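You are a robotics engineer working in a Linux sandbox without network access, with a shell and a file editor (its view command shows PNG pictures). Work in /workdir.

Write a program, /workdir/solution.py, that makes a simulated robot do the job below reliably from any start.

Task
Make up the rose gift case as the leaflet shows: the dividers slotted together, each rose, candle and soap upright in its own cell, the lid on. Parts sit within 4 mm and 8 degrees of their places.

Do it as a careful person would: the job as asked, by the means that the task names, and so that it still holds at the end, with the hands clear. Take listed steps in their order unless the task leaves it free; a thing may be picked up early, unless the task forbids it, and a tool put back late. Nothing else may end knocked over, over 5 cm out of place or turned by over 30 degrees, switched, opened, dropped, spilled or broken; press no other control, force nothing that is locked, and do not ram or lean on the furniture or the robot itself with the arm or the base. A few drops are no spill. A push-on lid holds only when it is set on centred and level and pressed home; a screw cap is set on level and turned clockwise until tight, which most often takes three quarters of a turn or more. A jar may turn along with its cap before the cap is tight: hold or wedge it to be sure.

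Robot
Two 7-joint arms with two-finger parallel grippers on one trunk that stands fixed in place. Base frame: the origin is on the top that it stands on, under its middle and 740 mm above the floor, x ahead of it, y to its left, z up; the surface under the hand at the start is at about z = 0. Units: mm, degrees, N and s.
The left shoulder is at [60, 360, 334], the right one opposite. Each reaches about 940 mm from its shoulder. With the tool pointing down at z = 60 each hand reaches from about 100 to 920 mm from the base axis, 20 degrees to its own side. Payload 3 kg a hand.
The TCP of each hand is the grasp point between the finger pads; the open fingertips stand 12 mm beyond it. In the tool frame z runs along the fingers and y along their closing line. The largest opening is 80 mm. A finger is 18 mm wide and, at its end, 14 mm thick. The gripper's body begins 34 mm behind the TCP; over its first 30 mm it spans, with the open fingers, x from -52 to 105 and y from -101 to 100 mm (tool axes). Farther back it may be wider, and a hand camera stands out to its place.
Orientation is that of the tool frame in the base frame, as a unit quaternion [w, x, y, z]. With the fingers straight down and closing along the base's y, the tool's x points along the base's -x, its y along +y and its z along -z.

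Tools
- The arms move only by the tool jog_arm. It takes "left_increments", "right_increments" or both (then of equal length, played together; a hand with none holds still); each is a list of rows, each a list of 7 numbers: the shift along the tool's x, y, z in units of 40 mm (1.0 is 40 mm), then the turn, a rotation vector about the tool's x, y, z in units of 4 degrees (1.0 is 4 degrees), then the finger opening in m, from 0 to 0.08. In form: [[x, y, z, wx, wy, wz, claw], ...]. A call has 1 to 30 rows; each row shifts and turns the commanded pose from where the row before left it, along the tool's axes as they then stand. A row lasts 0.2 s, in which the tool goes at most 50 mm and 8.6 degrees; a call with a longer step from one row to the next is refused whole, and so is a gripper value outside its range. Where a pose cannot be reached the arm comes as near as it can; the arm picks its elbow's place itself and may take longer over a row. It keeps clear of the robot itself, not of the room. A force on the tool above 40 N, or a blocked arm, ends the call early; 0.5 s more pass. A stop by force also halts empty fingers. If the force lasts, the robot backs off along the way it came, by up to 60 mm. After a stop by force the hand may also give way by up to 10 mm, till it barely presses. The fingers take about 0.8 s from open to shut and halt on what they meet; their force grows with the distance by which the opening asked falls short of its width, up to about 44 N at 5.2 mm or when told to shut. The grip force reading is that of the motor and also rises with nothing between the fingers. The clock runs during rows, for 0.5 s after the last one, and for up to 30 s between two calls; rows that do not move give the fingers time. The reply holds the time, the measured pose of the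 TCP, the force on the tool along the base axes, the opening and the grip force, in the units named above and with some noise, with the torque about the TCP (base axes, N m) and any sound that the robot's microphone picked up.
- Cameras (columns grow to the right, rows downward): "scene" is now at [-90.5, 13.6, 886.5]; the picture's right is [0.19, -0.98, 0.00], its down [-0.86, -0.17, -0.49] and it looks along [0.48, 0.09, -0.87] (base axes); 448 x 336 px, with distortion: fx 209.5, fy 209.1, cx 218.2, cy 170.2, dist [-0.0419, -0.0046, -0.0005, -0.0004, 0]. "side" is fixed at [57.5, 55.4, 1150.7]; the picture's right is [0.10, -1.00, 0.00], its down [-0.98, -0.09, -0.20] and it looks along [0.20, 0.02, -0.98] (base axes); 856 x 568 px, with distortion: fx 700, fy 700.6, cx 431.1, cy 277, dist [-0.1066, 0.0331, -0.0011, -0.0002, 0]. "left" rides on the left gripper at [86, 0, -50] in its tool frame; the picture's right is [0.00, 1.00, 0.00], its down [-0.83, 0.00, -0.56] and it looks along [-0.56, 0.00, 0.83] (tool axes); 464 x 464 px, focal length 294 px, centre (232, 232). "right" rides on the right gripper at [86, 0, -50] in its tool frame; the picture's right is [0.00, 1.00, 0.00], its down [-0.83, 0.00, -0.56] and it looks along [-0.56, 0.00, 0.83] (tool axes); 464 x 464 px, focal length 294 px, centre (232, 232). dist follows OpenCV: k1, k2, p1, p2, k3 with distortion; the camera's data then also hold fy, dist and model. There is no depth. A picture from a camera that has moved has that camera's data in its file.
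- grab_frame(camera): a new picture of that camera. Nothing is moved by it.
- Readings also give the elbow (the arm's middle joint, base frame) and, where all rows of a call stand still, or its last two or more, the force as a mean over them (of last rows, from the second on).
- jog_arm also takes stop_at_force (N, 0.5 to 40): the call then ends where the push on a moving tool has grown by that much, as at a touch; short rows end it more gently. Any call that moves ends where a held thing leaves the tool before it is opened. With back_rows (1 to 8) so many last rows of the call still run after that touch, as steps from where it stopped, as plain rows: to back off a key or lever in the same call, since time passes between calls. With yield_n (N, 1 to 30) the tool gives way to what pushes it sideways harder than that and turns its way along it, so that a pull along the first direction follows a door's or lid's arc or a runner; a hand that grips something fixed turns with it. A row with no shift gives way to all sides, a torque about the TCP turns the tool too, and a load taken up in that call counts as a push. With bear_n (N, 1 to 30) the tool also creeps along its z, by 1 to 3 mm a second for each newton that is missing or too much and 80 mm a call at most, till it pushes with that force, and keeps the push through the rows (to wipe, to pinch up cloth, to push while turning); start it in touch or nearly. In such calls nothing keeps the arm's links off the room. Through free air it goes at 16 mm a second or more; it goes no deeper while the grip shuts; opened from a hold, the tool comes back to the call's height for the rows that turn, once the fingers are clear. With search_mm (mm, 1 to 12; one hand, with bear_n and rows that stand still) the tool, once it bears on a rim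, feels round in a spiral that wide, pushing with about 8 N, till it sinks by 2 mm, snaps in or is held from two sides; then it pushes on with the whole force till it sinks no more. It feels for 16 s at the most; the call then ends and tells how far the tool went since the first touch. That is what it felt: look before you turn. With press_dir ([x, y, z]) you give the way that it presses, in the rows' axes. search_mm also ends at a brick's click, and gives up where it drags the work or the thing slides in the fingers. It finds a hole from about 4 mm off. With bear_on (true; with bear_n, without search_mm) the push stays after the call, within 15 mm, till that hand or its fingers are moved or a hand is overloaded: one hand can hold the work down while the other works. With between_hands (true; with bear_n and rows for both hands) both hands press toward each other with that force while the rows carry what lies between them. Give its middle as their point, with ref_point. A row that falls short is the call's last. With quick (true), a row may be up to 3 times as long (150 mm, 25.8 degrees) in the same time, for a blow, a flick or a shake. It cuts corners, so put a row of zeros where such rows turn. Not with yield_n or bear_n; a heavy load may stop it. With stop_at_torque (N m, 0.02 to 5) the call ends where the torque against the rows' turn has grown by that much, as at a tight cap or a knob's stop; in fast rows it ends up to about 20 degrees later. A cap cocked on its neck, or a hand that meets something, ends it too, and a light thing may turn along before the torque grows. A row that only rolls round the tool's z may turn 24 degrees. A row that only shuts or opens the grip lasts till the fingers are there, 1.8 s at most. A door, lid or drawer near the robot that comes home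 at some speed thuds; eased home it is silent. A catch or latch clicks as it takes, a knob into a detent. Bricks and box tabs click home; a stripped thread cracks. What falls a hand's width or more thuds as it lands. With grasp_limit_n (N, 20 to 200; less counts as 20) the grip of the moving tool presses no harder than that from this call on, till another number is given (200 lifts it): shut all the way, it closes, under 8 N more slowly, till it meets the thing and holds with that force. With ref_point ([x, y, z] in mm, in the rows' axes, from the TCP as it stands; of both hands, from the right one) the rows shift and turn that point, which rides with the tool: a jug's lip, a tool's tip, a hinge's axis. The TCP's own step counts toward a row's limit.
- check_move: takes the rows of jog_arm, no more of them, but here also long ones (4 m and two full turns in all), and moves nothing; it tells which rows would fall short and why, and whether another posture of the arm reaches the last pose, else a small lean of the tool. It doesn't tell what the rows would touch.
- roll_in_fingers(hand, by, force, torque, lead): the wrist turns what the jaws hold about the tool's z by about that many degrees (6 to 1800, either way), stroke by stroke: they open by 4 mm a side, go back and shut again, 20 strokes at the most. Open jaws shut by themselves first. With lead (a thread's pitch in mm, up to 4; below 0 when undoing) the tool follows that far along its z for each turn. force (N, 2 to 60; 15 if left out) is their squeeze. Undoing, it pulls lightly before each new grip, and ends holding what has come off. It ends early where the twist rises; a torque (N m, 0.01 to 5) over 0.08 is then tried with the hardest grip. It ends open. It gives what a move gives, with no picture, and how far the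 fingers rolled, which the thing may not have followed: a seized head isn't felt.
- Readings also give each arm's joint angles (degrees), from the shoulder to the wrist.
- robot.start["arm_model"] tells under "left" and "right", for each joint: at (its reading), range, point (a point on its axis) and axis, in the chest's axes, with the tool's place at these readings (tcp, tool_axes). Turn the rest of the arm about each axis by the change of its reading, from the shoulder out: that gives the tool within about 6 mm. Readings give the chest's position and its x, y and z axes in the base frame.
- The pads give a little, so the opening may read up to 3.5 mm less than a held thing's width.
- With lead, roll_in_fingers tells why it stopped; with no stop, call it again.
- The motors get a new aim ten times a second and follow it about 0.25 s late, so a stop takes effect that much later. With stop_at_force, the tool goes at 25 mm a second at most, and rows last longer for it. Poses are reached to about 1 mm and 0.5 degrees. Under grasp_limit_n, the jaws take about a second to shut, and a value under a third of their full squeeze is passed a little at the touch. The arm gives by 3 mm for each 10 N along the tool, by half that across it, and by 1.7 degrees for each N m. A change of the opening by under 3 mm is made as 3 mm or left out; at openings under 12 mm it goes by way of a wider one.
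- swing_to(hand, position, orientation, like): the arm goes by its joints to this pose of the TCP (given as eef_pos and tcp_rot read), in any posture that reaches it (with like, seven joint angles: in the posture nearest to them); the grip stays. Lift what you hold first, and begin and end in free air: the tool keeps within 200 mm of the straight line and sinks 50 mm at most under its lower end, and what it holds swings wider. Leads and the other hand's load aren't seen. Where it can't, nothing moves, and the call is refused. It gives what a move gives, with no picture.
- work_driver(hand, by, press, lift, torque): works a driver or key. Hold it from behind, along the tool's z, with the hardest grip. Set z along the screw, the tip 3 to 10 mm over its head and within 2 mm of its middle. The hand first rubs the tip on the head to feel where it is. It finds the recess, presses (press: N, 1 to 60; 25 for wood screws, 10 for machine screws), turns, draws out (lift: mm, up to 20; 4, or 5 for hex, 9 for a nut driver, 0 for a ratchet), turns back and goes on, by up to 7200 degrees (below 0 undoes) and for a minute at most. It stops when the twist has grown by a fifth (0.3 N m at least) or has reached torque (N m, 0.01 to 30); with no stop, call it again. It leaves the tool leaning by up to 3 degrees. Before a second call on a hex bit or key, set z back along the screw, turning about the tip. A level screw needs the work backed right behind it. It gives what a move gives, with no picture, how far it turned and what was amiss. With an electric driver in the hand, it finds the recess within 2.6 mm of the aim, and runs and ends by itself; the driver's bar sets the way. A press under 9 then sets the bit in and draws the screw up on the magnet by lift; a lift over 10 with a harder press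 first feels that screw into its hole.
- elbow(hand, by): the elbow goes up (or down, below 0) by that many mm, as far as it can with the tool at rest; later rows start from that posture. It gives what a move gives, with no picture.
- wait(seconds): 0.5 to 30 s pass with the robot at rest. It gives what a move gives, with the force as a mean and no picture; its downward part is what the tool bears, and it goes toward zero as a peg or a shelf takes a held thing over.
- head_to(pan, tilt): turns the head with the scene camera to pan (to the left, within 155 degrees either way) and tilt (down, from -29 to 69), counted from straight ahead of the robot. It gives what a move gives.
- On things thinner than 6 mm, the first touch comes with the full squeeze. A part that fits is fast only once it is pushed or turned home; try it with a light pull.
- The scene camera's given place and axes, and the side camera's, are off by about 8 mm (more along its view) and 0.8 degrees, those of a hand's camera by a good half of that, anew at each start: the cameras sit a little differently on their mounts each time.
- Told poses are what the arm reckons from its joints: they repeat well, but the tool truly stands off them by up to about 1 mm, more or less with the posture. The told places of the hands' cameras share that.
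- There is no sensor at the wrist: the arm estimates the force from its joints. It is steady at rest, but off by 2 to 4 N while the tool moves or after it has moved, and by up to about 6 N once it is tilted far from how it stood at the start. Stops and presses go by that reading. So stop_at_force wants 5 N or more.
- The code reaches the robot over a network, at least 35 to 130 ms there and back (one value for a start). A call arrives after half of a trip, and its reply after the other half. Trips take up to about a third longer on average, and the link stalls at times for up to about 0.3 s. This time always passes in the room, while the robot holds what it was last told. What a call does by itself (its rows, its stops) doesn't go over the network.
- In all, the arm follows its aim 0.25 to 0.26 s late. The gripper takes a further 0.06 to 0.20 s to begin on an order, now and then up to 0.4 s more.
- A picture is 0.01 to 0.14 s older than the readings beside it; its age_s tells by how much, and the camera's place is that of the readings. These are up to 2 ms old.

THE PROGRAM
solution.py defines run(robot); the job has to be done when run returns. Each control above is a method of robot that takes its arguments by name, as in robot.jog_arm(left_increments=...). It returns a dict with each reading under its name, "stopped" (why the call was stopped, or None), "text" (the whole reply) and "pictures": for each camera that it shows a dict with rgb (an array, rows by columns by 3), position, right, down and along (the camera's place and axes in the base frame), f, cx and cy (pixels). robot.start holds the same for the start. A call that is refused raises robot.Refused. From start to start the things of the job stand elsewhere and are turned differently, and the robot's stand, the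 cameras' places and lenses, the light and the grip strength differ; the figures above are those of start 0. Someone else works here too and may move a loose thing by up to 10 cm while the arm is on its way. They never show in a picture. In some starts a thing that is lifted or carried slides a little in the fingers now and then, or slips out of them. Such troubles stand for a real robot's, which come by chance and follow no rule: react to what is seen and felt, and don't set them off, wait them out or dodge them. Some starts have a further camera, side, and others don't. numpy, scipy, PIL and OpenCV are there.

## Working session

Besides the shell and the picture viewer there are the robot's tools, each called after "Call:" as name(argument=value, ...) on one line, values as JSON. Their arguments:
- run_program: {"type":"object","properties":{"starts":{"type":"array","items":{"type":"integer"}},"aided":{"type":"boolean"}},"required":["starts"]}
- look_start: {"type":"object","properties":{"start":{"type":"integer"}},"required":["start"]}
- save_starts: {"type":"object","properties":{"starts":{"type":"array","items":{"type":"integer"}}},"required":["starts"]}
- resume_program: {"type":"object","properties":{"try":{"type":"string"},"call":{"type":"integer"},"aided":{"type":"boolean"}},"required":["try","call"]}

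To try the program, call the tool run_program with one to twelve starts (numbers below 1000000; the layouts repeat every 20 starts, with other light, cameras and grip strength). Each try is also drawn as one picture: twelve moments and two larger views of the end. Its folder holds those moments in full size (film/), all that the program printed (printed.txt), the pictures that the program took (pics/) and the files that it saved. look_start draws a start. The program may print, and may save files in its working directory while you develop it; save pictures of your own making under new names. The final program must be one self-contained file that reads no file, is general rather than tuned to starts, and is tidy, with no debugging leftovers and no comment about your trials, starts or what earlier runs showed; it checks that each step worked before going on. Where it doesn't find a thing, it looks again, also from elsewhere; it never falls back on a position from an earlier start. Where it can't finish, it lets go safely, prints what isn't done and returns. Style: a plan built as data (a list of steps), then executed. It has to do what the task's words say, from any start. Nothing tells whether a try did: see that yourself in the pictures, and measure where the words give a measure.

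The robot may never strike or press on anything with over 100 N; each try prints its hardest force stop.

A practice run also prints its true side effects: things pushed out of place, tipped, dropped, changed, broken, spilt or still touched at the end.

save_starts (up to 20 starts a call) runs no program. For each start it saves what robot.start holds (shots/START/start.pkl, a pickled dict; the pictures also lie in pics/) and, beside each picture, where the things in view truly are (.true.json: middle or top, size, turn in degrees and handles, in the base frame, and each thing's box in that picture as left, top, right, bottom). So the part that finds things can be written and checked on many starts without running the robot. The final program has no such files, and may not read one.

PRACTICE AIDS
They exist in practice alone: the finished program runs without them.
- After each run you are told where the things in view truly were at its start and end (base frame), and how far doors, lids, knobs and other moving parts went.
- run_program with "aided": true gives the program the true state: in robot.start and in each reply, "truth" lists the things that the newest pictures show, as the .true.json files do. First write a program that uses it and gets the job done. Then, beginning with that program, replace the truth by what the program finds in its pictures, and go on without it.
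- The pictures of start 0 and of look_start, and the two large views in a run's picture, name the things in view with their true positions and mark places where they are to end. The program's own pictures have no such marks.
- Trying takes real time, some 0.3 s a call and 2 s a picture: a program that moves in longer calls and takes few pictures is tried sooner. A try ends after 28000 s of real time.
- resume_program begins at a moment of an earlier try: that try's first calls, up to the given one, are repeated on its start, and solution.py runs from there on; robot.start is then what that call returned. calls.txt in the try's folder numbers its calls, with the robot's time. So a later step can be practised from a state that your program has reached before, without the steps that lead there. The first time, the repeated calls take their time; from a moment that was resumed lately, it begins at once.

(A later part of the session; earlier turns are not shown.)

```bash
cd /workdir && sed -n 1,420p src/d_vision.py
```

```text
# ---------------------------------------------------------------- pictures

TINTS = {  # 100 log(red / green) and 100 log(blue / green), which shade does not change
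    'wood': (17, -27), 'mat': (21, -16), 'wax': (4, -14), 'white': (0, -2), 'slate': (-3, 10),
    'purple': (23, 43), 'red': (70, 10), 'green': (-30, -45), 'gold': (25, -60)}
BODY_TINTS = {'red rose': ('red',), 'white rose': ('white', 'wax'), 'candle': ('wax', 'white'), 'soap': ('purple',),
              **dict.fromkeys(DIVIDERS, ('wood',))}
FOOT_TINTS = {'red rose': ('green',), 'white rose': ('green',), 'candle': ('gold',), 'soap': (),
              **dict.fromkeys(DIVIDERS, ())}
BLACK, WHITE = 6, 250  # beyond these a picture shows neither tints nor edges
TINTS_OF = {kind: BODY_TINTS[kind] + FOOT_TINTS[kind] for kind in BODY_TINTS}


def blurred(picture):
    return cv2.GaussianBlur(picture['rgb'].astype(np.float32), (0, 0), 0.7)


def tint_of(rgb):
    return 100 * np.log((rgb[..., ::2] + 4) / (rgb[..., 1:2] + 4))


def sample(image, pixels):
    """The values of an image at some pixels, 0 outside it."""
    grid = np.ascontiguousarray(pixels, np.float32)
    grid = grid.reshape(len(grid), -1, 2)
    return cv2.remap(image, grid, None, cv2.INTER_LINEAR).reshape(pixels.shape[:-1] + image.shape[2:])


def edge_field(image, faint=0.04):
    """For each pixel, twice the angle of the slope there, as a complex number whose size is near 1 at a clear edge."""
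    down, across = np.gradient(image, axis=(0, 1))
    slopes = (across + 1j * down) ** 2
    return slopes.sum(2) / (np.abs(slopes).sum(2) + faint ** 2)


class View:
    """A picture from the camera on a hand."""

    def __init__(self, picture, arm):
        self.arm, self.tool, self.width = arm, arm.tool, arm.width
        self.told = pose(picture['position'], np.array([picture[axis] for axis in ('right', 'down', 'along')]).T)
        self.focal, self.centre = picture['f'], np.array([picture['cx'], picture['cy']]) - 0.5
        self.rgb = blurred(picture)
        self.blue = self.rgb[..., 2].copy()
        self.gold = 30 * (np.sqrt(self.rgb[..., 1] + 4) - np.sqrt(self.blue + 4))
        self.tint = tint_of(self.rgb)
        self.refresh()

    def refresh(self):
        """Applies what is known of the camera's true place and colour cast."""
        self.camera = self.told @ small_pose(self.arm.lens)
        self.eye = self.camera[:3, 3]
        gaps = norm(self.tint[..., None, :] - np.float32(self.arm.cast + np.array(list(TINTS.values()))))
        self.labels = gaps.argmin(-1).astype(np.uint8)
        washed_out = (self.blue > WHITE) & (self.tint - self.arm.cast > (9, 4)).all(-1)
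        self.labels[washed_out] = list(TINTS).index('purple')
        fingers = self.covered([carry(self.tool, box_corners([box])) for box in finger_boxes(self.width)], 8)
        self.free = 1 - fingers

    def align(self, seen, true):
        """Shifts the camera so that what it shows at one pose comes to lie at another."""
        self.camera = true @ inverse(seen) @ self.camera
        self.eye = self.camera[:3, 3]

    def pixels(self, points):
        """Pixels of points that are given in the camera's frame."""
        return self.centre + self.focal * points[..., :2] / np.maximum(points[..., 2:], 1.0)

    def project(self, points):
        return self.pixels(carry(inverse(self.camera), points))

    def covered(self, solids, margin):
        """The pixels that some convex solids, given by their points, cover."""
        mask = np.zeros(self.blue.shape, np.uint8)
        for solid in solids:
            hull = cv2.convexHull(self.project(solid).clip(-4000, 4000).astype(np.int32))
            cv2.fillConvexPoly(mask, hull, 1)
            cv2.polylines(mask, [hull], True, 1, 2 * margin + 1)
        return mask.astype(np.float32)

    def clear_of(self, solids):
        """The pixels that show neither the fingers nor some solids."""
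        return self.free * (1 - self.covered(solids, 2))

    def mask(self, *tints):
        return np.float32([name in tints for name in TINTS])[self.labels]

    def shows(self, points):
        points = np.atleast_2d(points)
        return (sample(self.free, self.project(points)) > 0.99) & self.overlooks(points)

    def overlooks(self, points):
        """Whether some points are near enough, or seen steeply enough, to tell what stands there."""
        sights = self.eye - points
        return norm(sights[..., :2]) < np.maximum(1.15 * sights[..., 2], 250)


def colour_cast(views):
    """How far a camera shifts the tints, judged by the table top."""
    tints, cast = np.vstack([view.tint[::4, ::4].reshape(-1, 2) for view in views]), np.zeros(2)
    for _ in range(6):
        offsets = np.vstack([tints - TINTS['wood'], tints - TINTS['mat']])
        cast = np.median(offsets[norm(offsets - cast) < 6], axis=0)
    return cast


class Chart:
    """A grid over the table, onto which pictures are laid."""

    def __init__(self, step, low=(90.0, -800.0), high=(720.0, 800.0)):
        self.step = step
        self.places = np.stack(np.meshgrid(*(np.arange(a, b, step) for a, b in zip(low, high)), indexing='ij'), -1)

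    def lay(self, views, image_of, z, hidden=()):
        """The mean of some images over a level plane, and where any of them shows it past some solids."""
        points = np.dstack([self.places, np.full(self.places.shape[:2], z)])
        total, count = np.zeros((2,) + points.shape[:2], np.float32)
        for view in views:
            pixels = view.project(points)
            weight = sample(view.clear_of(hidden), pixels) * view.overlooks(points)
            total += weight * sample(image_of(view), pixels)
            count += weight
        return total / np.maximum(count, 1e-3), np.minimum(count, 1)

    def mean_over(self, layer, points):
        """For each place, the mean of a layer over some points laid out around that place."""
        cells = np.round(points[:, :2] / self.step).astype(int)
        reach = np.abs(cells).max(0)
        kernel = np.zeros(2 * reach + 1, np.float32)
        np.add.at(kernel, tuple((cells + reach).T), 1 / len(points))
        return cv2.filter2D(layer, -1, kernel, borderType=cv2.BORDER_CONSTANT)

    def best_places(self, rate, yaws, count=1, apart=25.0):
        """The level frames that rate highest, with their ratings; `rate` gives a layer for each rotation."""
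        ratings = np.array([rate(turn(2, yaw)) for yaw in yaws])
        best, found = ratings.max(0), []
        for _ in range(count):
            cell = np.unravel_index(best.argmax(), best.shape)
            found.append((best[cell], pose([*self.places[cell], 0], turn(2, yaws[ratings[:, *cell].argmax()]))))
            best[norm(self.places - self.places[cell]) < apart] = -np.inf
        return found


# ---------------------------------------------------------------- fitting parts with straight edges

ROUNDED = -1.0


def make_marks(points, along, outward, style=0.0):
    """Points on an edge of a part, each with the edge's direction and the way to its darker side.

    With a width as `style` they lie on a bright line instead; a ROUNDED edge is sharp only as a skyline."""
    points = np.atleast_2d(points)
    return np.c_[points, np.tile([*along, *outward, style], (len(points), 1))]


def rectangle_marks(half, z, sign=1, style=0.0):
    ends = corners(half, z)
    return np.vstack([make_marks(line_points(a, b, 4)[2:-2], unit(b - a), sign * np.cross(unit(b - a), UP), style)
                      for a, b in zip(np.roll(ends, 1, axis=0), ends)])


def match_marks(view, image, free, seen, marks, reach):
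    """Searches an image across each mark; `seen` is the part's pose in the camera's frame.

    Returns which marks are in sight, which of them were found, where, and their normals."""
    points, along, outward, style = np.split(marks, [3, 6, 9], axis=1)
    local = carry(seen, points)
    pixels = view.pixels(local)
    normals = unit(view.pixels(carry(seen, points + 0.5 * along)) - pixels)[:, ::-1] * [1, -1]
    normals[np.sum((view.pixels(carry(seen, points + 0.5 * outward)) - pixels) * normals, 1) < 0] *= -1
    offsets = np.arange(-reach, reach + 0.1, 0.25)

    def profile(shift):
        return sample(image, pixels[:, None] + (offsets + shift)[..., None] * normals[:, None])

    half = np.maximum(style * view.focal / np.maximum(local[:, 2:], 30) / 2, 1.0)
    crest = (profile(1 - half) + profile(half - 1) - profile(-1 - half) - profile(half + 1)) / 2
    strength = np.where(style > 0, crest, profile(-1.0) - profile(1.0))
    best = strength.argmax(1)
    middle = np.clip(best, 1, len(offsets) - 2)
    before, peak, after = (strength[np.arange(len(best)), middle + k] for k in (-1, 0, 1))
    shifts = offsets[middle] + 0.125 * (before - after) / np.minimum(before - 2 * peak + after, -1e-6)
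    shown = (local[:, 2] > 20) & (sample(free, pixels + np.array([-4, 4])[:, None, None] * normals).min(0) > 0.99)
    shown &= np.minimum(profile(-2.0), profile(2.0))[:, len(offsets) // 2] < WHITE
    shown &= (style[:, 0] != ROUNDED) | (np.sum(outward @ seen[:3, :3].T * unit(local), 1) > 0.25)
    return shown, shown & (best == middle) & (peak > 6), pixels + shifts[:, None] * normals, normals


@dataclass
class Fit:
    values: np.ndarray
    shown: np.ndarray  # for each view and mark, whether the mark is in sight
    met: np.ndarray  # and whether it lies on an edge

    def shares(self):
        return self.met.sum(1) / np.maximum(self.shown.sum(1), 1)


def fit_marks(views, channel, marks, seen, spread, reaches, hidden=()):
    """Fits some values, which start at 0 and may be off by `spread`, so that marks lie on the edges seen.

    `seen(values, view)` is the part's pose in that view's camera frame."""
    values, spread = np.zeros(len(spread)), np.array(spread, float)
    frees = [view.clear_of(hidden) for view in views]

    def errors(x):
        return [np.sum((view.pixels(carry(seen(x, view), marks[:, :3])) - pixels) * normals, 1)
                for view, (_, _, pixels, normals) in zip(views, matches)]

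    for reach in reaches:
        matches = [match_marks(view, getattr(view, channel), free, seen(values, view), marks, reach)
                   for view, free in zip(views, frees)]
        used = np.concatenate([match[1] for match in matches])
        for _ in range(4):
            error = np.concatenate(errors(values))
            slopes = np.array([np.concatenate(errors(values + 0.01 * axis)) - error
                               for axis in np.eye(len(values))]) / 0.01
            weighted = slopes * used / (1 + (error / (0.25 * reach + 0.2)) ** 2)
            values = values - np.linalg.solve(weighted @ slopes.T + np.diag(spread ** -2.0),
                                              weighted @ error + values * spread ** -2.0)
    return Fit(values, np.array([match[0] for match in matches]),
               np.array([match[1] for match in matches]) & (np.abs(errors(values)) < 1.5))


def level_change(values):
    """A pose from a shift in x and y and a turn about z."""
    return pose([values[0], values[1], 0], turn(2, values[2]))


CASE_MARKS = np.vstack([rectangle_marks(np.add(CASE_RIM, 0.3), CASE_TOP, style=ROUNDED),
                        rectangle_marks(np.subtract(CASE_INSIDE, 0.3), CASE_TOP, -1)])
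LID_MARKS = np.vstack([rectangle_marks(LID_FRAME, z, style=2.5) for z in (3.2, LID_TOP - 1.8)])


def spot_case(views):
    """Where the case about is, by its white rim."""
    chart = Chart(3.0)
    blue, _ = chart.lay(views, lambda view: view.blue / (cv2.blur(view.blue, (41, 41)) + 10), CASE_TOP)
    inside, rim, outside = (ring_points(np.add(CASE_INSIDE, grown), 0, 2) for grown in (-9, 3.5, 13))

    def rate(rot):
        return 3 * chart.mean_over(blue, rim @ rot.T) - chart.mean_over(blue, np.vstack([inside, outside, outside])
                                                                         @ rot.T) * 3

    return chart.best_places(rate, np.arange(0, 180, 3))[0][1]


def both_ways(frame):
    """A frame and the same turned by a quarter, as a rough look may mistake a box's length for its width."""
    return [frame, frame @ pose(rot=turn(2, 90))]


def fit_level(views, marks, frame, spread, reaches, hidden=()):
    """Shifts and turns a part in its own plane until its marks lie on the edges seen."""
    fit = fit_marks(views, 'blue', marks, lambda x, view: inverse(view.camera) @ frame @ level_change(x),
                    spread, reaches, hidden)
    return frame @ level_change(fit.values), fit


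def fit_free(views, channel, marks, frame, spread, reaches, hidden=()):
    """As `fit_level`, but in all six ways that a part can move."""
    fit = fit_marks(views, channel, marks, lambda x, view: inverse(view.camera) @ frame @ small_pose(x),
                    spread, reaches, hidden)
    return frame @ small_pose(fit.values), fit


def best_fit(results):
    """Of some results that each end in a fit, the one with the most marks met."""
    return max(results, key=lambda result: result[-1].met.sum())


def refit_case(view, frame, hidden):
    """Where one close picture shows the case, or None if that is not within a few mm of a frame."""
    found, fit = fit_free([view], 'blue', CASE_MARKS, frame, [20, 20, 0.3, 0.1, 0.1, 10], (8, 4, 3, 3), hidden)
    along = np.abs(CASE_MARKS[:, 3]) > 0.5
    share = min(fit.met[0, sides].sum() / (fit.shown[0, sides].sum() + 8) for sides in (along, ~along))
    LOG('case', fit.values, share)
    return found if share > 0.5 and difference(found, frame)[0] < 6 else None


def fit_lens(views, guesses):
    """The case's frame and the error of the camera's mounting, fitted together from some guesses of that error."""
    def seen(x, view):
        return inverse(view.told @ small_pose(guess + x[3:])) @ frame @ level_change(x)

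    results = []
    for guess in guesses:
        for each in views:
            each.camera = each.told @ small_pose(guess)
        for frame in both_ways(spot_case(views[:2])):
            fit = fit_marks(views, 'blue', CASE_MARKS, seen, [20, 20, 10, 6, 6, 10, 1, 1, 1], (14, 10, 7, 5, 3, 2, 2))
            results.append((frame @ level_change(fit.values), guess + fit.values[3:], fit))
            if fit.shares().min() > 0.9:
                return results[-1]
    return best_fit(results)


def pad_marks(opening):
    """The marks on the edges of the finger pads that the camera sees, in the tool's frame."""
    edge, marks = opening / 2 + 9.4, []
    for side in (1, -1):
        marks += [make_marks(line_points((9, side * edge, -3), (9, side * edge, 8), 0.6), UP, (0, -side, 0)),
                  make_marks(line_points((9, side * (edge - 7), 10.1), (9, side * (edge - 1.5), 10.1), 0.3),
                             (0, 1, 0), -UP)]
    return np.vstack(marks)


def refine_lens(views):
    """The error of the camera's mounting, with what the case tells little of taken from where the fingers show."""
    view = copy(views[0])
    view.gray, view.free = np.mean([each.rgb.mean(2) for each in views], 0), np.ones_like(view.free)

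    def change(x):
        return about(view.tool[:3, 3], pose(x[:3], turn(2, x[3])))

    fit = fit_marks([view], 'gray', pad_marks(view.width), lambda x, _: inverse(view.camera) @ change(x) @ view.tool,
                    [3, 3, 3, 2], (10, 6, 3, 2))
    lens = inverse(view.told) @ inverse(change(fit.values)) @ view.camera
    LOG('pads', fit.values, fit.shares())
    return np.r_[lens[:3, 3], rotation_vector(lens[:3, :3])] if fit.shares()[0] > 0.8 else view.arm.lens


def spot_leaflet(views):
    """Where the leaflet's foot is, by its edge against the table."""
    chart = Chart(4.0, high=(760.0, 800.0))
    paper, seen = chart.lay(views, lambda view: view.mask('white', 'wax', 'slate'), 0)
    paper = (paper - 0.5) * seen
    sheet = sheet_points((12, LEAFLET_HALF - 4), 0, 4)
    beside = np.vstack([sheet_points((12, 10), 0, 4) + (16, side * (LEAFLET_HALF + 22), 0) for side in (1, -1)])

    def rate(rot):
        return (chart.mean_over(paper, (sheet + (14, 0, 0)) @ rot.T) - 0.2 * chart.mean_over(paper, beside @ rot.T)
                - chart.mean_over(paper, (sheet * (0.5, 1, 1) - (8, 0, 0)) @ rot.T))

    return chart.best_places(rate, np.arange(-20, 21, 2))[0]


def spot_lid(views, z):
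    """Where the lid about is, by its gold frame and knob, if it stands at that height."""
    chart = Chart(3.0)
    ridges, _ = chart.lay(views, lambda view: cv2.blur(view.gold, (3, 3)) - cv2.blur(view.gold, (15, 15)), z + LID_TOP)
    gold, _ = chart.lay(views, lambda view: view.mask('gold'), z + KNOB_TOP - 5)
    knob = chart.mean_over(gold, sheet_points((6, 6), 0, 3))
    frame = ring_points(LID_FRAME, 0, 2)
    rating, place = chart.best_places(lambda rot: chart.mean_over(ridges.clip(-10, 20), frame @ rot.T) / 15 + knob,
                                      np.arange(0, 180, 3))[0]
    return rating, shifted(place, z * UP)


def fit_lid(views, heights, tilts):
    """The frame of the lid, if some pictures show it near one of some heights and tilts; else None."""
    guesses = []
    for rating, rough in (spot_lid(views, z) for z in heights):
        if rating > 0.9 and all(view.shows(rough[:3, 3])[0] for view in views[:2]):
            guesses += [frame @ about(LID_TOP * UP, small_pose([0, 0, 0, *tilt, 0]))
                        for frame in both_ways(rough) for tilt in tilts]
    if not guesses:
        return None
    frame, fit = best_fit([fit_free(views, 'gold', LID_MARKS, guess, [10, 10, 6, 5, 5, 10], (11, 7, 4, 3, 2))
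                           for guess in guesses])
    LOG('lid', frame[:3, 3], tilt_of(frame), fit.met.sum(), fit.shown.sum())
    return frame if fit.met.sum() > max(0.5 * fit.shown.sum(), 150) else None


def fit_seated_lid(views, place):
    """The frame of the lid near its place on the case, if some pictures show its gold frame and knob; else None."""
    frame, fit = fit_free(views, 'gold', LID_MARKS, place, [6, 6, 10, 6, 6, 4], (12, 8, 4, 3, 2))
    knob = carry(frame, sheet_points((6, 6), KNOB_TOP - 7, 2))
    gold = np.mean([sample(view.mask('gold'), view.project(knob)) for view in views])
    LOG('lid on', (inverse(place) @ frame)[:3, 3], rotation_vector((inverse(place) @ frame)[:3, :3]), fit.shares(), gold)
    return frame if gold > 0.4 and fit.shares().min() > 0.3 else None


def edge_marks(half):
    """The marks along a divider's top edge, up to some distance from its middle."""
    return make_marks(line_points((-half, 0, DIVIDER_HEIGHT), (half, 0, DIVIDER_HEIGHT), 2),
                      (1, 0, 0), (0, 1, 0), DIVIDER_THICKNESS)


def spot_edges(views, z, hidden):
    """The rough frames of what may be dividers that stand at a height, by their bright top edges."""
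    def ridges(view):
        crests = cv2.morphologyEx(np.log(view.blue + 10), cv2.MORPH_TOPHAT, np.ones((9, 9), np.uint8))
        return cv2.blur(np.minimum(crests, 0.5) * view.clear_of(hidden), (3, 3))

    chart, line = Chart(3.0, high=(600.0, 800.0)), line_points((-84, 0, 0), (84, 0, 0), 1)
    layer, _ = chart.lay(views, ridges, z + DIVIDER_HEIGHT)
    places = chart.best_places(lambda rot: chart.mean_over(layer, line @ rot.T), np.arange(0, 180, 3), count=12)
    return [shifted(frame, z * UP) for rating, frame in places if rating > 0.12]


def measure_divider(views, frame):
    """The divider whose top edge runs near a frame's x axis, if two pictures show all of it; else None."""
    frame = fit_free(views, 'blue', edge_marks(60), frame, [0.1, 10, 2, 0.01, 0.01, 5], (7, 4, 3))[0]
    frame, marks, lit = pose([*frame[:2, 3], ground_near(frame[2, 3])], turn(2, yaw_of(frame))), edge_marks(140), []
    for view in views:
        own, fit = fit_level([view], edge_marks(60), frame, [0.1, 3, 1], (4, 2))
        if fit.met.mean() > 0.7:
            fit = fit_level([view], marks, own, [0.1, 0.3, 0.1], (2,))[1]
            lit.append(fit.met[0] - 0.5 * fit.shown[0])
    if len(lit) < 2:
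        return None
    rating, kind, middle = max((np.mean(lit, 0)[np.abs(marks[:, 0] - middle) < half].sum(), kind, middle)
                               for kind, half in DIVIDERS.items() for middle in np.arange(-49.5, 50))
    return Thing(kind, frame @ pose((middle, 0, 0))) if 0.33 < rating / DIVIDERS[kind] else None


def near_end_shift(view, kind, frame, reach):
    """How far a divider that is seen edge on lies shifted along its length, or None if its end doesn't show."""
    eye = carry(inverse(frame), view.eye)
    end = np.sign(eye[0])
    outline_points = DIVIDER_END + (DIVIDERS[kind], 0)
    along, up = outline_points[np.argmax((outline_points[:, 0] - end * eye[0]) / (eye[2] - outline_points[:, 1]))]
    shifts, window = np.arange(-reach, reach, 0.2), 7
    points = np.array([[(end * (along + shift), across, up) for shift in shifts] for across in (0, -3, 3)])
    pixels = view.project(carry(frame, points))
    middle, left, right = np.where(sample(view.free, pixels) > 0.99, sample(view.gold, pixels), np.nan)
```

```bash
cd /workdir && sed -n 420,609p src/d_vision.py
```

```text
    middle, left, right = np.where(sample(view.free, pixels) > 0.99, sample(view.gold, pixels), np.nan)
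    drops = [np.convolve(line, np.repeat([-1, 1], window) / window, 'valid')
             for line in (middle, (middle - np.maximum(left, right)).clip(0))]
    drops = np.nan_to_num(np.minimum(*drops))
    return end * (shifts[drops.argmax() + window] - 0.1) if drops.max() > 8 else None


def side_shift(view, kind, frame):
    """How far a divider that is seen edge on lies shifted to its side; 0 if too little of its top edge shows."""
    fit = fit_level([view], edge_marks(DIVIDERS[kind] - 4), frame, [0.1, 4, 0.01], (8, 4, 3))[1]
    LOG('side', fit.values[1], fit.met.sum())
    return fit.values[1] if fit.met.sum() > 7 else 0.0


def refit_divider(view, kind, frame):
    """The frame of a standing divider that is seen edge on, and the share of its edge that was found."""
    frame, fit = fit_level([view], edge_marks(DIVIDERS[kind] - 4), frame, [0.1, 4, 2], (14, 8, 4, 3))
    shift = near_end_shift(view, kind, frame, 18)
    LOG('divider', fit.values, fit.met.sum(), fit.shown.sum(), shift)
    return frame @ pose((shift or 0, 0, 0)), fit.shares()[0]


def fit_sunk_divider(views, kind, seat, hidden):
    """The frame of a divider in or on its grooves, or None. Either of its ends may be stuck on the rim."""
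    half, guesses = DIVIDERS[kind], []
    for lifts in ((0, 0), (10, 10), (25, 25), (25, 0), (0, 25)):
        guesses.append(seat @ pose(np.mean(lifts) * UP, turn(1, np.degrees((lifts[0] - lifts[1]) / (2 * half)))))
    frame, fit = best_fit([fit_free(views, 'blue', edge_marks(half - 8), guess, [0.1, 2, 6, 0.1, 4, 1], (6, 3, 2),
                                    hidden) for guess in guesses])
    LOG('sunk', (inverse(seat) @ frame)[:3, 3], rotation_vector((inverse(seat) @ frame)[:3, :3]), fit.shares(), fit.shown.sum(1))
    return frame if fit.shares().min() > 0.45 else None


# ---------------------------------------------------------------- fitting round parts

def spread_directions(count):
    heights = 1 - (np.arange(count) + 0.5) * 2 / count
    return turn(2, np.arange(count) * 137.508)[:, :, 0] * np.sqrt(1 - heights ** 2)[:, None] + heights[:, None] * UP


AXES = np.vstack([UP, spread_directions(900)])
STANDING_FIRST = 0.08 * (AXES[:, 2] < 1) + 0.15 * (AXES[:, 2] < -0.2)


def standing_along(axis, middle):
    """The frame of a round part with that axis and that middle."""
    rot = Rotation.align_vectors([axis], [UP])[0].as_matrix()
    return pose(middle - WAIST * axis, rot)


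def outline(view, kind, middle, hidden=()):
    """Planes through the camera that touch a round part near a place: rows of a normal and an offset."""
    sight = middle - view.eye
    across = standing_along(unit(sight), middle)[:3, :2].T
    rays, radii = turn(2, np.arange(0, 360, 6))[:, :2, 0], np.arange(0, 42, 0.4)
    pixels = view.project(middle + radii[:, None] * (rays @ across)[:, None])
    inside = sample(view.mask(*TINTS_OF[kind]), pixels)
    banded = sample(view.mask(*FOOT_TINTS[kind]), pixels)
    last = np.cumsum((inside + 2.5 * banded)[:, :-12] - 0.5, 1).argmax(1)
    others = view.mask(*{'red', 'purple', 'green'} - set(TINTS_OF[kind]))
    clear = sample(view.clear_of(hidden) * (1 - others), pixels) > 0.7
    each = np.arange(len(rays))
    good = (last > 15) & (last < len(radii) - 14) & clear[each, last] & clear[each, last + 7]
    good &= inside[each, last + 7] < 0.5
    extents = np.where(good, (radii[last] + 0.2) * (rays @ rays.T), -np.inf)
    farthest = extents.argmax(1)
    sure = (good & np.roll(good, 1) & np.roll(good, -1))[farthest] & (np.sum(rays * rays[farthest], 1) > 0.75)
    normals = unit(rays[sure] @ across * norm(sight) - extents.max(1)[sure, None] * unit(sight))
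    return np.c_[normals, normals @ view.eye]


def overhang(kind, cosines, above=0.0):
    """How far a round part, above some height, reaches from its middle at these cosines to its axis."""
    heights, radii = PROFILES[kind].T
    cosines = np.clip(cosines, -1, 1)[..., None]
    return ((np.maximum(heights, above) - WAIST) * cosines + radii * np.sqrt(1 - cosines ** 2)).max(-1)


def body_share(views, kind, frame):
    """How much of a round part's outline in sight, or of its well lit top, is filled with its body's tint."""
    points, shares = Thing(kind, frame).points(), []
    for part in (points, points[points[:, 2] > points[:, 2].max() - 9]):
        areas = [view.covered([part], 0) * view.free for view in views]
        filled = sum((area * view.mask(*BODY_TINTS[kind])).sum() for area, view in zip(areas, views))
        shares.append(filled / max(np.sum(areas), 1))
    return max(shares)


def side_share(views, kind, frame, z):
    """How much of a round part's side shows its body's tint at a height, or 0.5 if none of it is in sight."""
    shares = [0.5]
    normals = circle_points(1, 0, 24) @ frame[:3, :3].T
    points = carry(frame, z * UP) + normals * np.interp(z, *PROFILES[kind].T)
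    for view in views:
        facing = view.shows(points) & (np.sum(unit(view.eye - points) * normals, 1) > 0.35)
        shares += list(sample(view.mask(*BODY_TINTS[kind]), view.project(points))[facing])
    return np.mean(shares)


def fit_round(views, kind, middle, hidden, axis=None):
    """The frame of a round part near a place on the table or a mat, and its misfit in mm. Its axis may be known."""
    axes, bias = (AXES, STANDING_FIRST) if axis is None else (np.array([axis]), 0)
    shaded = 9.0 * bool(FOOT_TINTS[kind])  # so much of its foot may be missed
    frame, misfit = None, np.inf
    for _ in range(2):
        planes = np.vstack([outline(view, kind, middle, hidden) for view in views])
        count = len(planes)
        if count < 20:
            return None, np.inf
        planes = np.vstack([planes] + [(0, 0, -1, 0)] * 6)
        normals, room = planes[:, :3], planes[:, 3] - planes[:, :3] @ middle
        most = overhang(kind, axes @ normals.T)
        least = overhang(kind, axes @ normals.T, above=shaded)
        least[:, count:] = most[:, count:]
        most[:, count:] += MAT_TOP
        likeliest = np.where(np.arange(len(planes)) < count, most - 0.2 * (most - least), np.nan)
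        shifts = np.zeros((len(axes), 3))
        for step in range(7):
            spans = room - shifts @ normals.T
            errors = spans - np.clip(spans, least, most)
            errors += 0.35 * np.nan_to_num(spans - errors - likeliest)
            weights = 1 / (1 + errors ** 2 * (step > 0))
            weighted = weights[..., None] * normals
            shifts += np.linalg.solve(weighted.transpose(0, 2, 1) @ normals + 0.02 * np.eye(3),
                                      np.einsum('anj,an->aj', weighted, errors)[..., None])[..., 0]
        costs = bias - np.log(weights).mean(1)
        rated = []
        for k in distinct(axes, costs):
            frame = standing_along(axes[k], middle + shifts[k])
            banded = side_share(views, kind, frame, 8) - side_share(views, kind, frame, 28)
            rated.append((costs[k] + 0.3 * banded * bool(FOOT_TINTS[kind]), k))
        best = min(rated)[1]
        middle = middle + shifts[best]
        frame, misfit = standing_along(axes[best], middle), np.percentile(np.abs(errors[best]), 75)
    return frame, misfit


def distinct(axes, costs, count=4):
    """The cheapest axes that lie well apart."""
    costs, found = costs.copy(), []
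    while len(found) < count and np.isfinite(costs).any():
        found.append(costs.argmin())
        costs[axes @ axes[found[-1]] > 0.8] = np.inf
    return found


RINGS = {  # seen from above: the outline's height, radius and raggedness, the weight of rings within, the least rating
    'candle': (38.5, 19.3, 0.6, 0, 0.6), 'soap': (27, 21.2, 1.0, 0, 0.5),
    'red rose': (32, 19.4, 1.2, 0, 0.5), 'white rose': (32, 19.8, 1.2, 0.6, 0.29)}


def fit_in_cell(view, kind, place):
    """The frame of a round part that stands upright near a place, by a picture from about above; or None."""
    z, radius, ragged, within, least = RINGS[kind]
    steps = np.arange(-80, 81) * 0.4
    grid = np.stack(np.meshgrid(steps, steps, z), -1)[:, :, 0]
    pixels, radii = view.project(carry(place, grid)), norm(grid[..., :2])
    tinted = cv2.GaussianBlur(sample(view.mask(*BODY_TINTS[kind]), pixels), (0, 0), 3)
    image = np.log(sample(view.rgb, pixels) + 8) if 'white' in BODY_TINTS[kind] else tinted[..., None]
    slopes = edge_field(image)
    rim, inner = np.exp(-0.5 * ((radii - radius) / ragged) ** 2), ((radii > 3) & (radii < 17)) / (radii + 1)
    rings = ((1 - within) * rim / rim.sum() + within * inner / inner.sum()) * np.exp(
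        2j * np.arctan2(grid[..., 1], grid[..., 0]))
    rating = sum(cv2.filter2D(part(slopes), -1, part(rings)) for part in (np.real, np.imag)) * (radii < 12)
    best = np.unravel_index(rating.argmax(), rating.shape)
    filled = np.maximum(tinted, sample(view.rgb, pixels).max(-1) < BLACK)[norm(grid - grid[best]) < 15].mean()
    LOG('in cell', kind, grid[best][:2], rating[best], filled)
    return place @ pose(grid[best] * (1, 1, 0)) if rating[best] > least and filled > 0.6 else None


def spot_rounds(views, kind, hidden, room):
    """The rough middles of the round parts of about a kind's tint that some views show past some solids."""
    chart = Chart(3.0, (90.0, room[0, 1] + 30), room[1, :2] - 30)
    disc = np.vstack([circle_points(radius, 0, 12) for radius in (3, 7, 11, 14)])
    layer, _ = chart.lay(views, lambda view: view.mask(*TINTS_OF[kind]), WAIST + 10, hidden)
    rating = chart.mean_over(layer, disc) - 0.7 * chart.mean_over(layer, circle_points(36, 0, 40))
    return [frame[:3, 3] + (WAIST + 6) * UP
            for value, frame in chart.best_places(lambda _: rating, [0], count=7, apart=32) if value > 0.4]


def pale_kind(views, middle, hidden):
    """Whether a pale part is a candle, smooth with a gold band, or the white rose, creased with a green foot."""
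    creases, foot = [0.0], 0.0
    for view in views:
        near = view.covered([middle + 30 * spread_directions(60)], 0) * view.clear_of(hidden) > 0
        light = np.log(view.blue + 10)
        pale = cv2.erode(view.mask('white', 'wax'), np.ones((5, 5), np.uint8)) > 0
        creases += list(np.abs(light - cv2.GaussianBlur(light, (0, 0), 1.5))[near & pale])
        foot += (view.mask('green') - view.mask('gold'))[near].sum() / max(near.sum(), 1) / len(views)
    return 'white rose' if np.median(creases) + 0.2 * foot > 0.02 else 'candle'
```

```bash
cd /workdir && cat src/e_scene.py
```

```text
# ---------------------------------------------------------------- what is known of the table

FEET = [np.vstack([circle_points(radius, z, 12) for z in (0, 330)]) + (x, y, 0)
        for x, y, radius in ((35, 360, 110), (35, -360, 110), (0, 0, 70))]


def at_rest(frame):
    """A round part's frame, set straight on the ground if it nearly is."""
    if tilt_of(frame) > 11:
        return frame
    x, y, z = carry(frame, (WAIST + 5) * UP)
    return pose([x, y, ground_near(z - WAIST - 5)])


class Scene:
    """The things on the table as they were last seen, and the looks that keep them up to date."""

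    def __init__(self):
        self.things = []
        self.room = np.array([(-400.0, -640.0, 0.0), (690.0, 640.0, 2000.0)])
        self.chart = Chart(5.0)
        self.mat = np.zeros(self.chart.places.shape[:2], np.float32)
        self.wood = self.mat.copy()
        self.views = []  # the last pictures of loose things
        self.last_seen = {}  # for each kind, where a thing of it last went missing

    def all(self, *kinds):
        return [thing for thing in self.things if thing.kind in kinds]

    def one(self, kind):
        return next(iter(self.all(kind)), None)

    def loose(self, *kinds):
        return [thing for thing in self.all(*kinds) if thing.step is None]

    def fallen(self):
        return [thing for thing in self.things if thing.fallen]

    def forget(self, thing):
        """Notes that a thing is no longer where it was."""
        self.things = [other for other in self.things if other is not thing]
        self.last_seen[thing.kind] = thing.middle() * (1, 1, 0)

    def put(self, kind, frame):
        """Notes where the only thing of a kind is; what stands in the case goes along with it."""
        thing = self.one(kind)
        if thing is None:
            self.things.append(Thing(kind, frame))
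            return
        if frame[:3, 0] @ thing.frame[:3, 0] < 0:
            frame = frame @ pose(rot=turn(2, 180))
        if kind == 'case':
            for each in [other for other in self.things if other is not thing and self.in_case(other.middle())]:
                each.frame = frame @ inverse(thing.frame) @ each.frame
        thing.frame = frame

    def in_case(self, point):
        """Whether a point is in the case or over it."""
        return (np.abs(carry(inverse(self.one('case').frame), point)[:2]) < CASE_FOOT).all()

    def clutter(self, *without):
        """Everything but some things; while the table is unknown, all the room that things may take up."""
        points = [thing.points() for thing in self.things if thing not in without]
        points.append(np.insert(self.chart.places[::2, ::2][self.mat[::2, ::2] > 0.5], 2, MAT_TOP, axis=1))
        if not self.one('leaflet'):
            points += [surface_points('leaflet') + (480, y, 0) for y in (-200, 200)]
        if not self.one('case') or not self.wood.any():
            points.append(sheet_points((220, 700), KNOB_TOP + MAT_TOP, 25) + (400, 0, 0))
        return Clutter(np.vstack(points), self.room)

    def solids(self, *kinds):
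        return [solid for thing in self.all(*kinds) for solid in thing.solids()]

    def screens(self, kind):
        """The solids that may hide a round part or be mistaken for it; the case's floor can shine like a pale one."""
        if 'white' in BODY_TINTS[kind]:
            return [self.one('case').points()] + self.solids('lid', 'leaflet') + FEET
        return self.solids('case', 'leaflet') + [thing.points() for thing in self.all(*DIVIDERS) if thing.step]

    def free_places(self, thing, away_from):
        """Level poses for a thing with room around them, and more toward some points; and how much room each has."""
        chart = self.chart

        def gaps_to(points):
            return cKDTree(points[points[:, 2] < 120, :2]).query(chart.places, distance_upper_bound=150)[0]

        gaps = gaps_to(np.vstack([other.points() for other in self.things if other is not thing] + FEET))
        free = (gaps > 28) & (gaps_to(away_from) > 40) & (np.abs(chart.places[..., 1]) < self.room[1, 1] - 60)
        usable = (chart.places[..., 0] > 270) & (chart.places[..., 0] < self.room[1, 0] - 160)
        usable &= (np.indices(usable.shape) % 5 == 0).all(0)
        frames, rooms = [], []
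        for yaw in [0] if thing.kind in PROFILES else yaw_of(thing.frame) + np.array([0, 45, 90, 135]):
            foot = sheet_points(surface_points(thing.kind).max(0)[:2].clip(10) + 8, 0, 4) @ turn(2, yaw).T
            on_mat, bare = (chart.mean_over(layer, foot) > 0.97
                            for layer in (self.mat, np.float32(self.wood > 0.5) * (1 - self.mat)))
            fit = usable & (chart.mean_over(np.float32(free), foot) > 0.9999) & (on_mat | bare | (thing.kind == 'lid'))
            frames.append(pose(np.c_[chart.places[fit], MAT_TOP * on_mat[fit]], turn(2, yaw)))
            rooms.append(chart.mean_over(np.float32(gaps.clip(0, 130)), foot)[fit])
        return np.concatenate(frames), np.concatenate(rooms)

    # ---- looks

    def views_of(self, arm, target, offsets, swerves=repeat(0)):
        """Pictures of a place from some offsets, as far as the arm gets there."""
        clutter = self.clutter()
        views = [arm.go_look(np.add(target, offset), target, clutter, swerve)
                 for offset, swerve in zip(offsets, swerves)]
        return [view for view in views if view]

    def pair_over(self, arm, target, height, apart, yaw=None):
        """Two pictures of a place from above, some way apart across a direction."""
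        views, outward = [], turn(2, bearing(np.subtract(target, arm.chain.shoulder)) if yaw is None else yaw)
        offsets = [outward @ (x * apart, y * apart, height) for x, y in ((0, -0.5), (0, 0.5), (0.7, 0), (-0.7, 0))]
        offsets[:2] = sorted(offsets[:2], key=lambda offset: norm(target + offset - arm.tool[:3, 3]))
        while offsets and len(views) < 2:
            views += self.views_of(arm, target, [offsets.pop(0)])
        if len(views) < 2:
            raise Trouble(f'the {arm.name} hand cannot look at {np.round(target)}')
        return views

    def survey(self, arm, height=440):
        """Pictures of an arm's half of the table."""
        return [view for y in (450, 240, 30) for view in self.views_of(arm, (350, arm.side * y, 0), [(30, 0, height)])]

    def calibrate(self, arm, survey):
        """Finds the case, and by it how the camera truly sits on the hand."""
        arm.cast = colour_cast(survey)
        rough = spot_case(survey)
        for height in (400, 480, 440):
            views = self.views_of(arm, rough[:3, 3] + CASE_TOP * UP,
                                  [(20, 0, 330), (30, 0, 200), (-10, -75, 215), (-75, 0, 165), (-10, 75, 215)],
                                  [0, 0, 90, 0, -90])
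            guesses = arm.random.normal(0, [4, 4, 9, 0.3, 0.3, 0.3], (20, 6))
            if len(views) > 2:
                frame, lens, fit = fit_lens(views, guesses)
                if np.median(fit.shares()) > 0.55:
                    self.put('case', frame)
                    arm.lens = lens
                    views[0].refresh()
                    arm.lens = refine_lens(views)
                    for view in survey:
                        view.refresh()
                    return
            rough = spot_case(self.survey(arm, height)[1:])
        raise Trouble('the case is not to be seen')

    def track_case(self, views, hidden=()):
        """Updates the case's place by some pictures and aligns them to it; returns whether they show it."""
        frames = [refit_case(view, self.one('case').frame, list(hidden) + self.solids(*PROFILES)) for view in views]
        if any(frame is None for frame in frames):
            return False
        self.put('case', pose(carry(frames[-1], CASE_TOP * UP) * (1, 1, 0), turn(2, yaw_of(frames[-1]))))
        for view, frame in zip(views, frames):
            view.align(frame, self.one('case').frame)
        return True

    def find_case(self, arm):
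        """Looks for the case from above, where it was and farther off."""
        for height in (280, 430):
            views = self.pair_over(arm, self.one('case').frame[:3, 3], height, 110)
            frame, fit = best_fit([fit_level(views, CASE_MARKS, guess, [20, 20, 10], (12, 8, 4, 2, 2))
                                   for guess in both_ways(spot_case(views))])
            if fit.shares().min() > 0.55 and fit.met.sum() > 130:
                self.put('case', frame)
                return
        raise Trouble('the case is not to be seen')

    def inspect(self, arm, spot, height, apart):
        """Pictures of a spot in the case, each aligned by the rim: two some way apart, or one from straight above."""
        for _ in range(2):
            case = self.one('case').frame
            views = [] if apart else self.views_of(arm, carry(case, spot), [height * UP])
            views = views or self.pair_over(arm, carry(case, spot), height, apart or 40, yaw_of(case) + 45)
            if self.track_case(views):
                return views
            self.find_case(arm)
        raise Trouble('the case does not stay in sight')

    def look_around(self, arm, target, yaw=None):
        """Looks at a place from above, notes what is there, and returns the loose things seen."""
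        self.views = self.pair_over(arm, target, 280, 150, yaw)
        self.note_ground(self.views)
        return self.update(self.views)

    def look_closely(self, arm, thing):
        """Measures how a round part lies or leans."""
        self.views = self.views[-1:] + self.pair_over(arm, thing.middle(), 150, 170)
        layers = [thing.middle() * (1, 1, 0) + sheet_points((8, 8), z + WAIST, 4) for z in (0, MAT_TOP)]
        rating, frame = spot_fallen_round(self.views, thing.kind, layers, self.screens(thing.kind))
        LOG('close rating', rating)
        if rating < 0.6:
            self.forget(thing)
            raise Trouble(f'the {thing.kind} cannot be made out')
        thing.frame = at_rest(frame)

    def look_in_case(self, arm, kind):
        """Looks for a round part that has fallen into the case or onto it."""
        views, case = self.inspect(arm, CASE_TOP * UP, 230, 0), self.one('case')
        ways = turn(2, arm.random.uniform(0, 120) + np.array([0, 120, 240]))
        views += self.views_of(arm, carry(case.frame, CASE_TOP * UP), ways @ (110, 0, 200))
        alike = [other for other in PROFILES if set(TINTS_OF[other]) & set(TINTS_OF[kind])]
        layers = [carry(case.frame, sheet_points(CASE_RIM, z + WAIST, 8))
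                  for z in (CASE_FLOOR, CASE_TOP, CASE_FLOOR + 2 * WAIST)]
        rating, frame = spot_fallen_round(views, kind, layers, self.solids(*alike))
        LOG('in the case', kind, rating, Thing(kind, frame).middle(), tilt_of(frame))
        if rating > 0.65:
            self.things.append(Thing(kind, frame, fallen=True))

    def look_for_divider(self, arm, kind, spot):
        """Looks around a spot for a divider that may have fallen, and then closely at the likeliest one."""
        hidden, yaw = self.solids(*DIVIDERS, 'leaflet'), arm.random.uniform(0, 90)
        views = self.pair_over(arm, spot, 270, 240, yaw) + self.pair_over(arm, spot, 270, 240, yaw + 90)
        rating, frame = spot_fallen_divider(views, kind, hidden)
        LOG('fallen?', kind, rating, Thing(kind, frame).middle(), tilt_of(frame))
        views += self.pair_over(arm, carry(frame, middle_of(kind)), 170, 220, yaw_of(frame))
        rating, frame = spot_fallen_divider(views, kind, hidden)
        LOG('fallen!', kind, rating, Thing(kind, frame).middle(), tilt_of(frame), frame[2, 0])
        if rating > 0.6:
            thing = Thing(kind, pose([*frame[:2, 3], ground_near(frame[2, 3])], turn(2, yaw_of(frame))))
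            astray = norm(Thing(kind, frame).points() - thing.points()).max() > 4.5
            self.things.append(Thing(kind, frame, fallen=True) if astray or self.in_case(thing.middle()) else thing)

    # ---- what pictures tell

    def confirm(self, thing, view):
        """Refines a thing's place by a close picture; returns whether it still is there."""
        kind, frame, views = thing.kind, thing.frame, self.views + [view]
        if kind in DIVIDERS:
            frame, share = refit_divider(view, kind, frame)
            there = share > 0.4
        elif kind == 'lid':
            frame, fit = fit_free(views, 'gold', LID_MARKS, frame, [3, 3, 3, 2, 2, 3], (5, 3, 2))
            LOG('lid', fit.values, fit.shares(), fit.shown.sum(1))
            there = fit.shares()[-1] > 0.3
        else:
            frame, misfit = fit_round(views, kind, thing.middle(), self.screens(kind), frame[:3, 2])
            LOG('round', frame is not None and (frame[:3, 3] - thing.frame[:3, 3], misfit, body_share([view], kind, frame)))
            there = misfit < 2.5 and body_share([view], kind, frame) > 0.5 and difference(frame, thing.frame)[0] < 5
            frame = there and at_rest(pose(frame[:3, 3], thing.frame[:3, :3]))
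        if there:
            thing.frame = frame
        return there

    def measure_placed(self, kind, place, views):
        """The frame of a part that was set at a place in the case, or None if it is not to be seen there."""
        if kind in DIVIDERS:
            return fit_sunk_divider(views, kind, place, self.solids(*PROFILES))
        return fit_seated_lid(views, place) if kind == 'lid' else fit_in_cell(views[0], kind, place)

    def note_ground(self, views):
        """Notes where the mats are and where the table top is bare."""
        mat, seen = self.chart.lay(views, lambda view: cv2.medianBlur(view.mask('mat'), 5), MAT_TOP)
        wood, _ = self.chart.lay(views, lambda view: cv2.medianBlur(view.mask('wood'), 5), 0)
        mat = cv2.morphologyEx(np.float32(mat > 0.5), cv2.MORPH_OPEN, np.ones((3, 3), np.uint8))
        mat = cv2.morphologyEx(mat, cv2.MORPH_CLOSE, np.ones((13, 13), np.uint8))
        self.mat, self.wood = np.where(seen > 0.5, mat, self.mat), np.where(seen > 0.5, wood, self.wood)

    def note_room(self):
        """Lets the arms go as far sideways as the table was seen to reach."""
        wide = np.flatnonzero((self.wood > 0.7).sum(0) > 12)
        ends = self.chart.places[0, wide[[0, -1]], 1]
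        self.room[:, 1] = min(ends[0] + 10, self.room[0, 1]), max(ends[1] - 10, self.room[1, 1])

    def note_table(self, surveys):
        """Notes the leaflet and the loose things, by each arm's pictures of its half of the table."""
        rating, frame = spot_leaflet(sum(surveys, []))
        LOG('leaflet', rating, frame[:3, 3], yaw_of(frame))
        if rating > 0.6:
            self.put('leaflet', frame)
        for views in surveys:
            self.update(views)

    def update(self, views):
        """Notes the loose things that some pictures show; returns them."""
        return self.note_lid(views) + self.note_dividers(views) + self.note_rounds(views)

    def note_lid(self, views):
        missed = 'lid' in self.last_seen and all(lid.fallen for lid in self.all('lid'))
        if missed:
            frame = fit_lid(views, (MAT_TOP, 24, 40), ((0, 0), (9, 0), (-9, 0), (0, 9), (0, -9)))
        else:
            frame = fit_lid(views, (MAT_TOP,), ((0, 0),))
        if frame is None or frame[2, 3] < -5 or self.in_case(frame[:3, 3]) and not missed:
            return []
        self.put('lid', frame)
        self.one('lid').fallen = missed and (self.in_case(frame[:3, 3])
                                             or carry(frame, corners(LID_SIDES))[:, 2].max() > 16)
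        return self.all('lid')

    def note_dividers(self, views):
        if sum(thing.step is not None for thing in self.all(*DIVIDERS)) == 4:
            return []
        found = []
        for rough in spot_edges(views, MAT_TOP, [self.one('case').points()] + self.solids('lid', 'leaflet')):
            if all((np.abs(carry(inverse(other.frame), rough[:3, 3])[:2]) > (150, 15)).any() for other in found):
                found += filter(None, [measure_divider(views, rough)])
        for thing in self.loose(*DIVIDERS):
            fit = fit_level(views, edge_marks(80), thing.frame, [0.1, 3, 1], (4, 2))[1]
            if fit.shown.mean() > 0.8 and fit.met.sum() < 0.3 * fit.shown.sum():
                self.forget(thing)
        return self.replace(found, DIVIDERS)

    def note_rounds(self, views):
        for thing in self.loose(*PROFILES):
            in_sight = [view for view in views if view.shows(thing.points()).all()]
            if in_sight and body_share(in_sight, thing.kind, thing.frame) < 0.15:
                self.forget(thing)
        found = []
        for tint in ('red rose', 'soap', 'white rose'):
            hidden = self.screens(tint)
            for middle in spot_rounds(views, tint, hidden, self.room):
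                kind = pale_kind(views, middle, hidden) if tint == 'white rose' else tint
                known = [thing for thing in self.all(*PROFILES) if norm((thing.middle() - middle)[:2]) < 22]
                in_sight = [view for view in views if view.shows(middle)[0]]
                if self.in_case(middle) or len(in_sight) < 1 + bool(known):
                    continue
                frame, misfit = fit_round(in_sight, kind, middle, hidden)
                if misfit < 2.5 and body_share(in_sight, kind, frame) > 0.25 and not self.in_case(frame[:3, 3]):
                    found.append(Thing(kind, at_rest(frame)))
        return self.replace(found, PROFILES)

    def replace(self, found, kinds):
        """Notes some loose things in place of those of some kinds that were thought to be there."""
        for thing in found:
            for other in self.loose(*kinds):
                if norm(other.middle() - thing.middle()) < 25:
                    self.things.remove(other)
            self.things.append(thing)
        return [thing for thing in found if thing in self.things]
```

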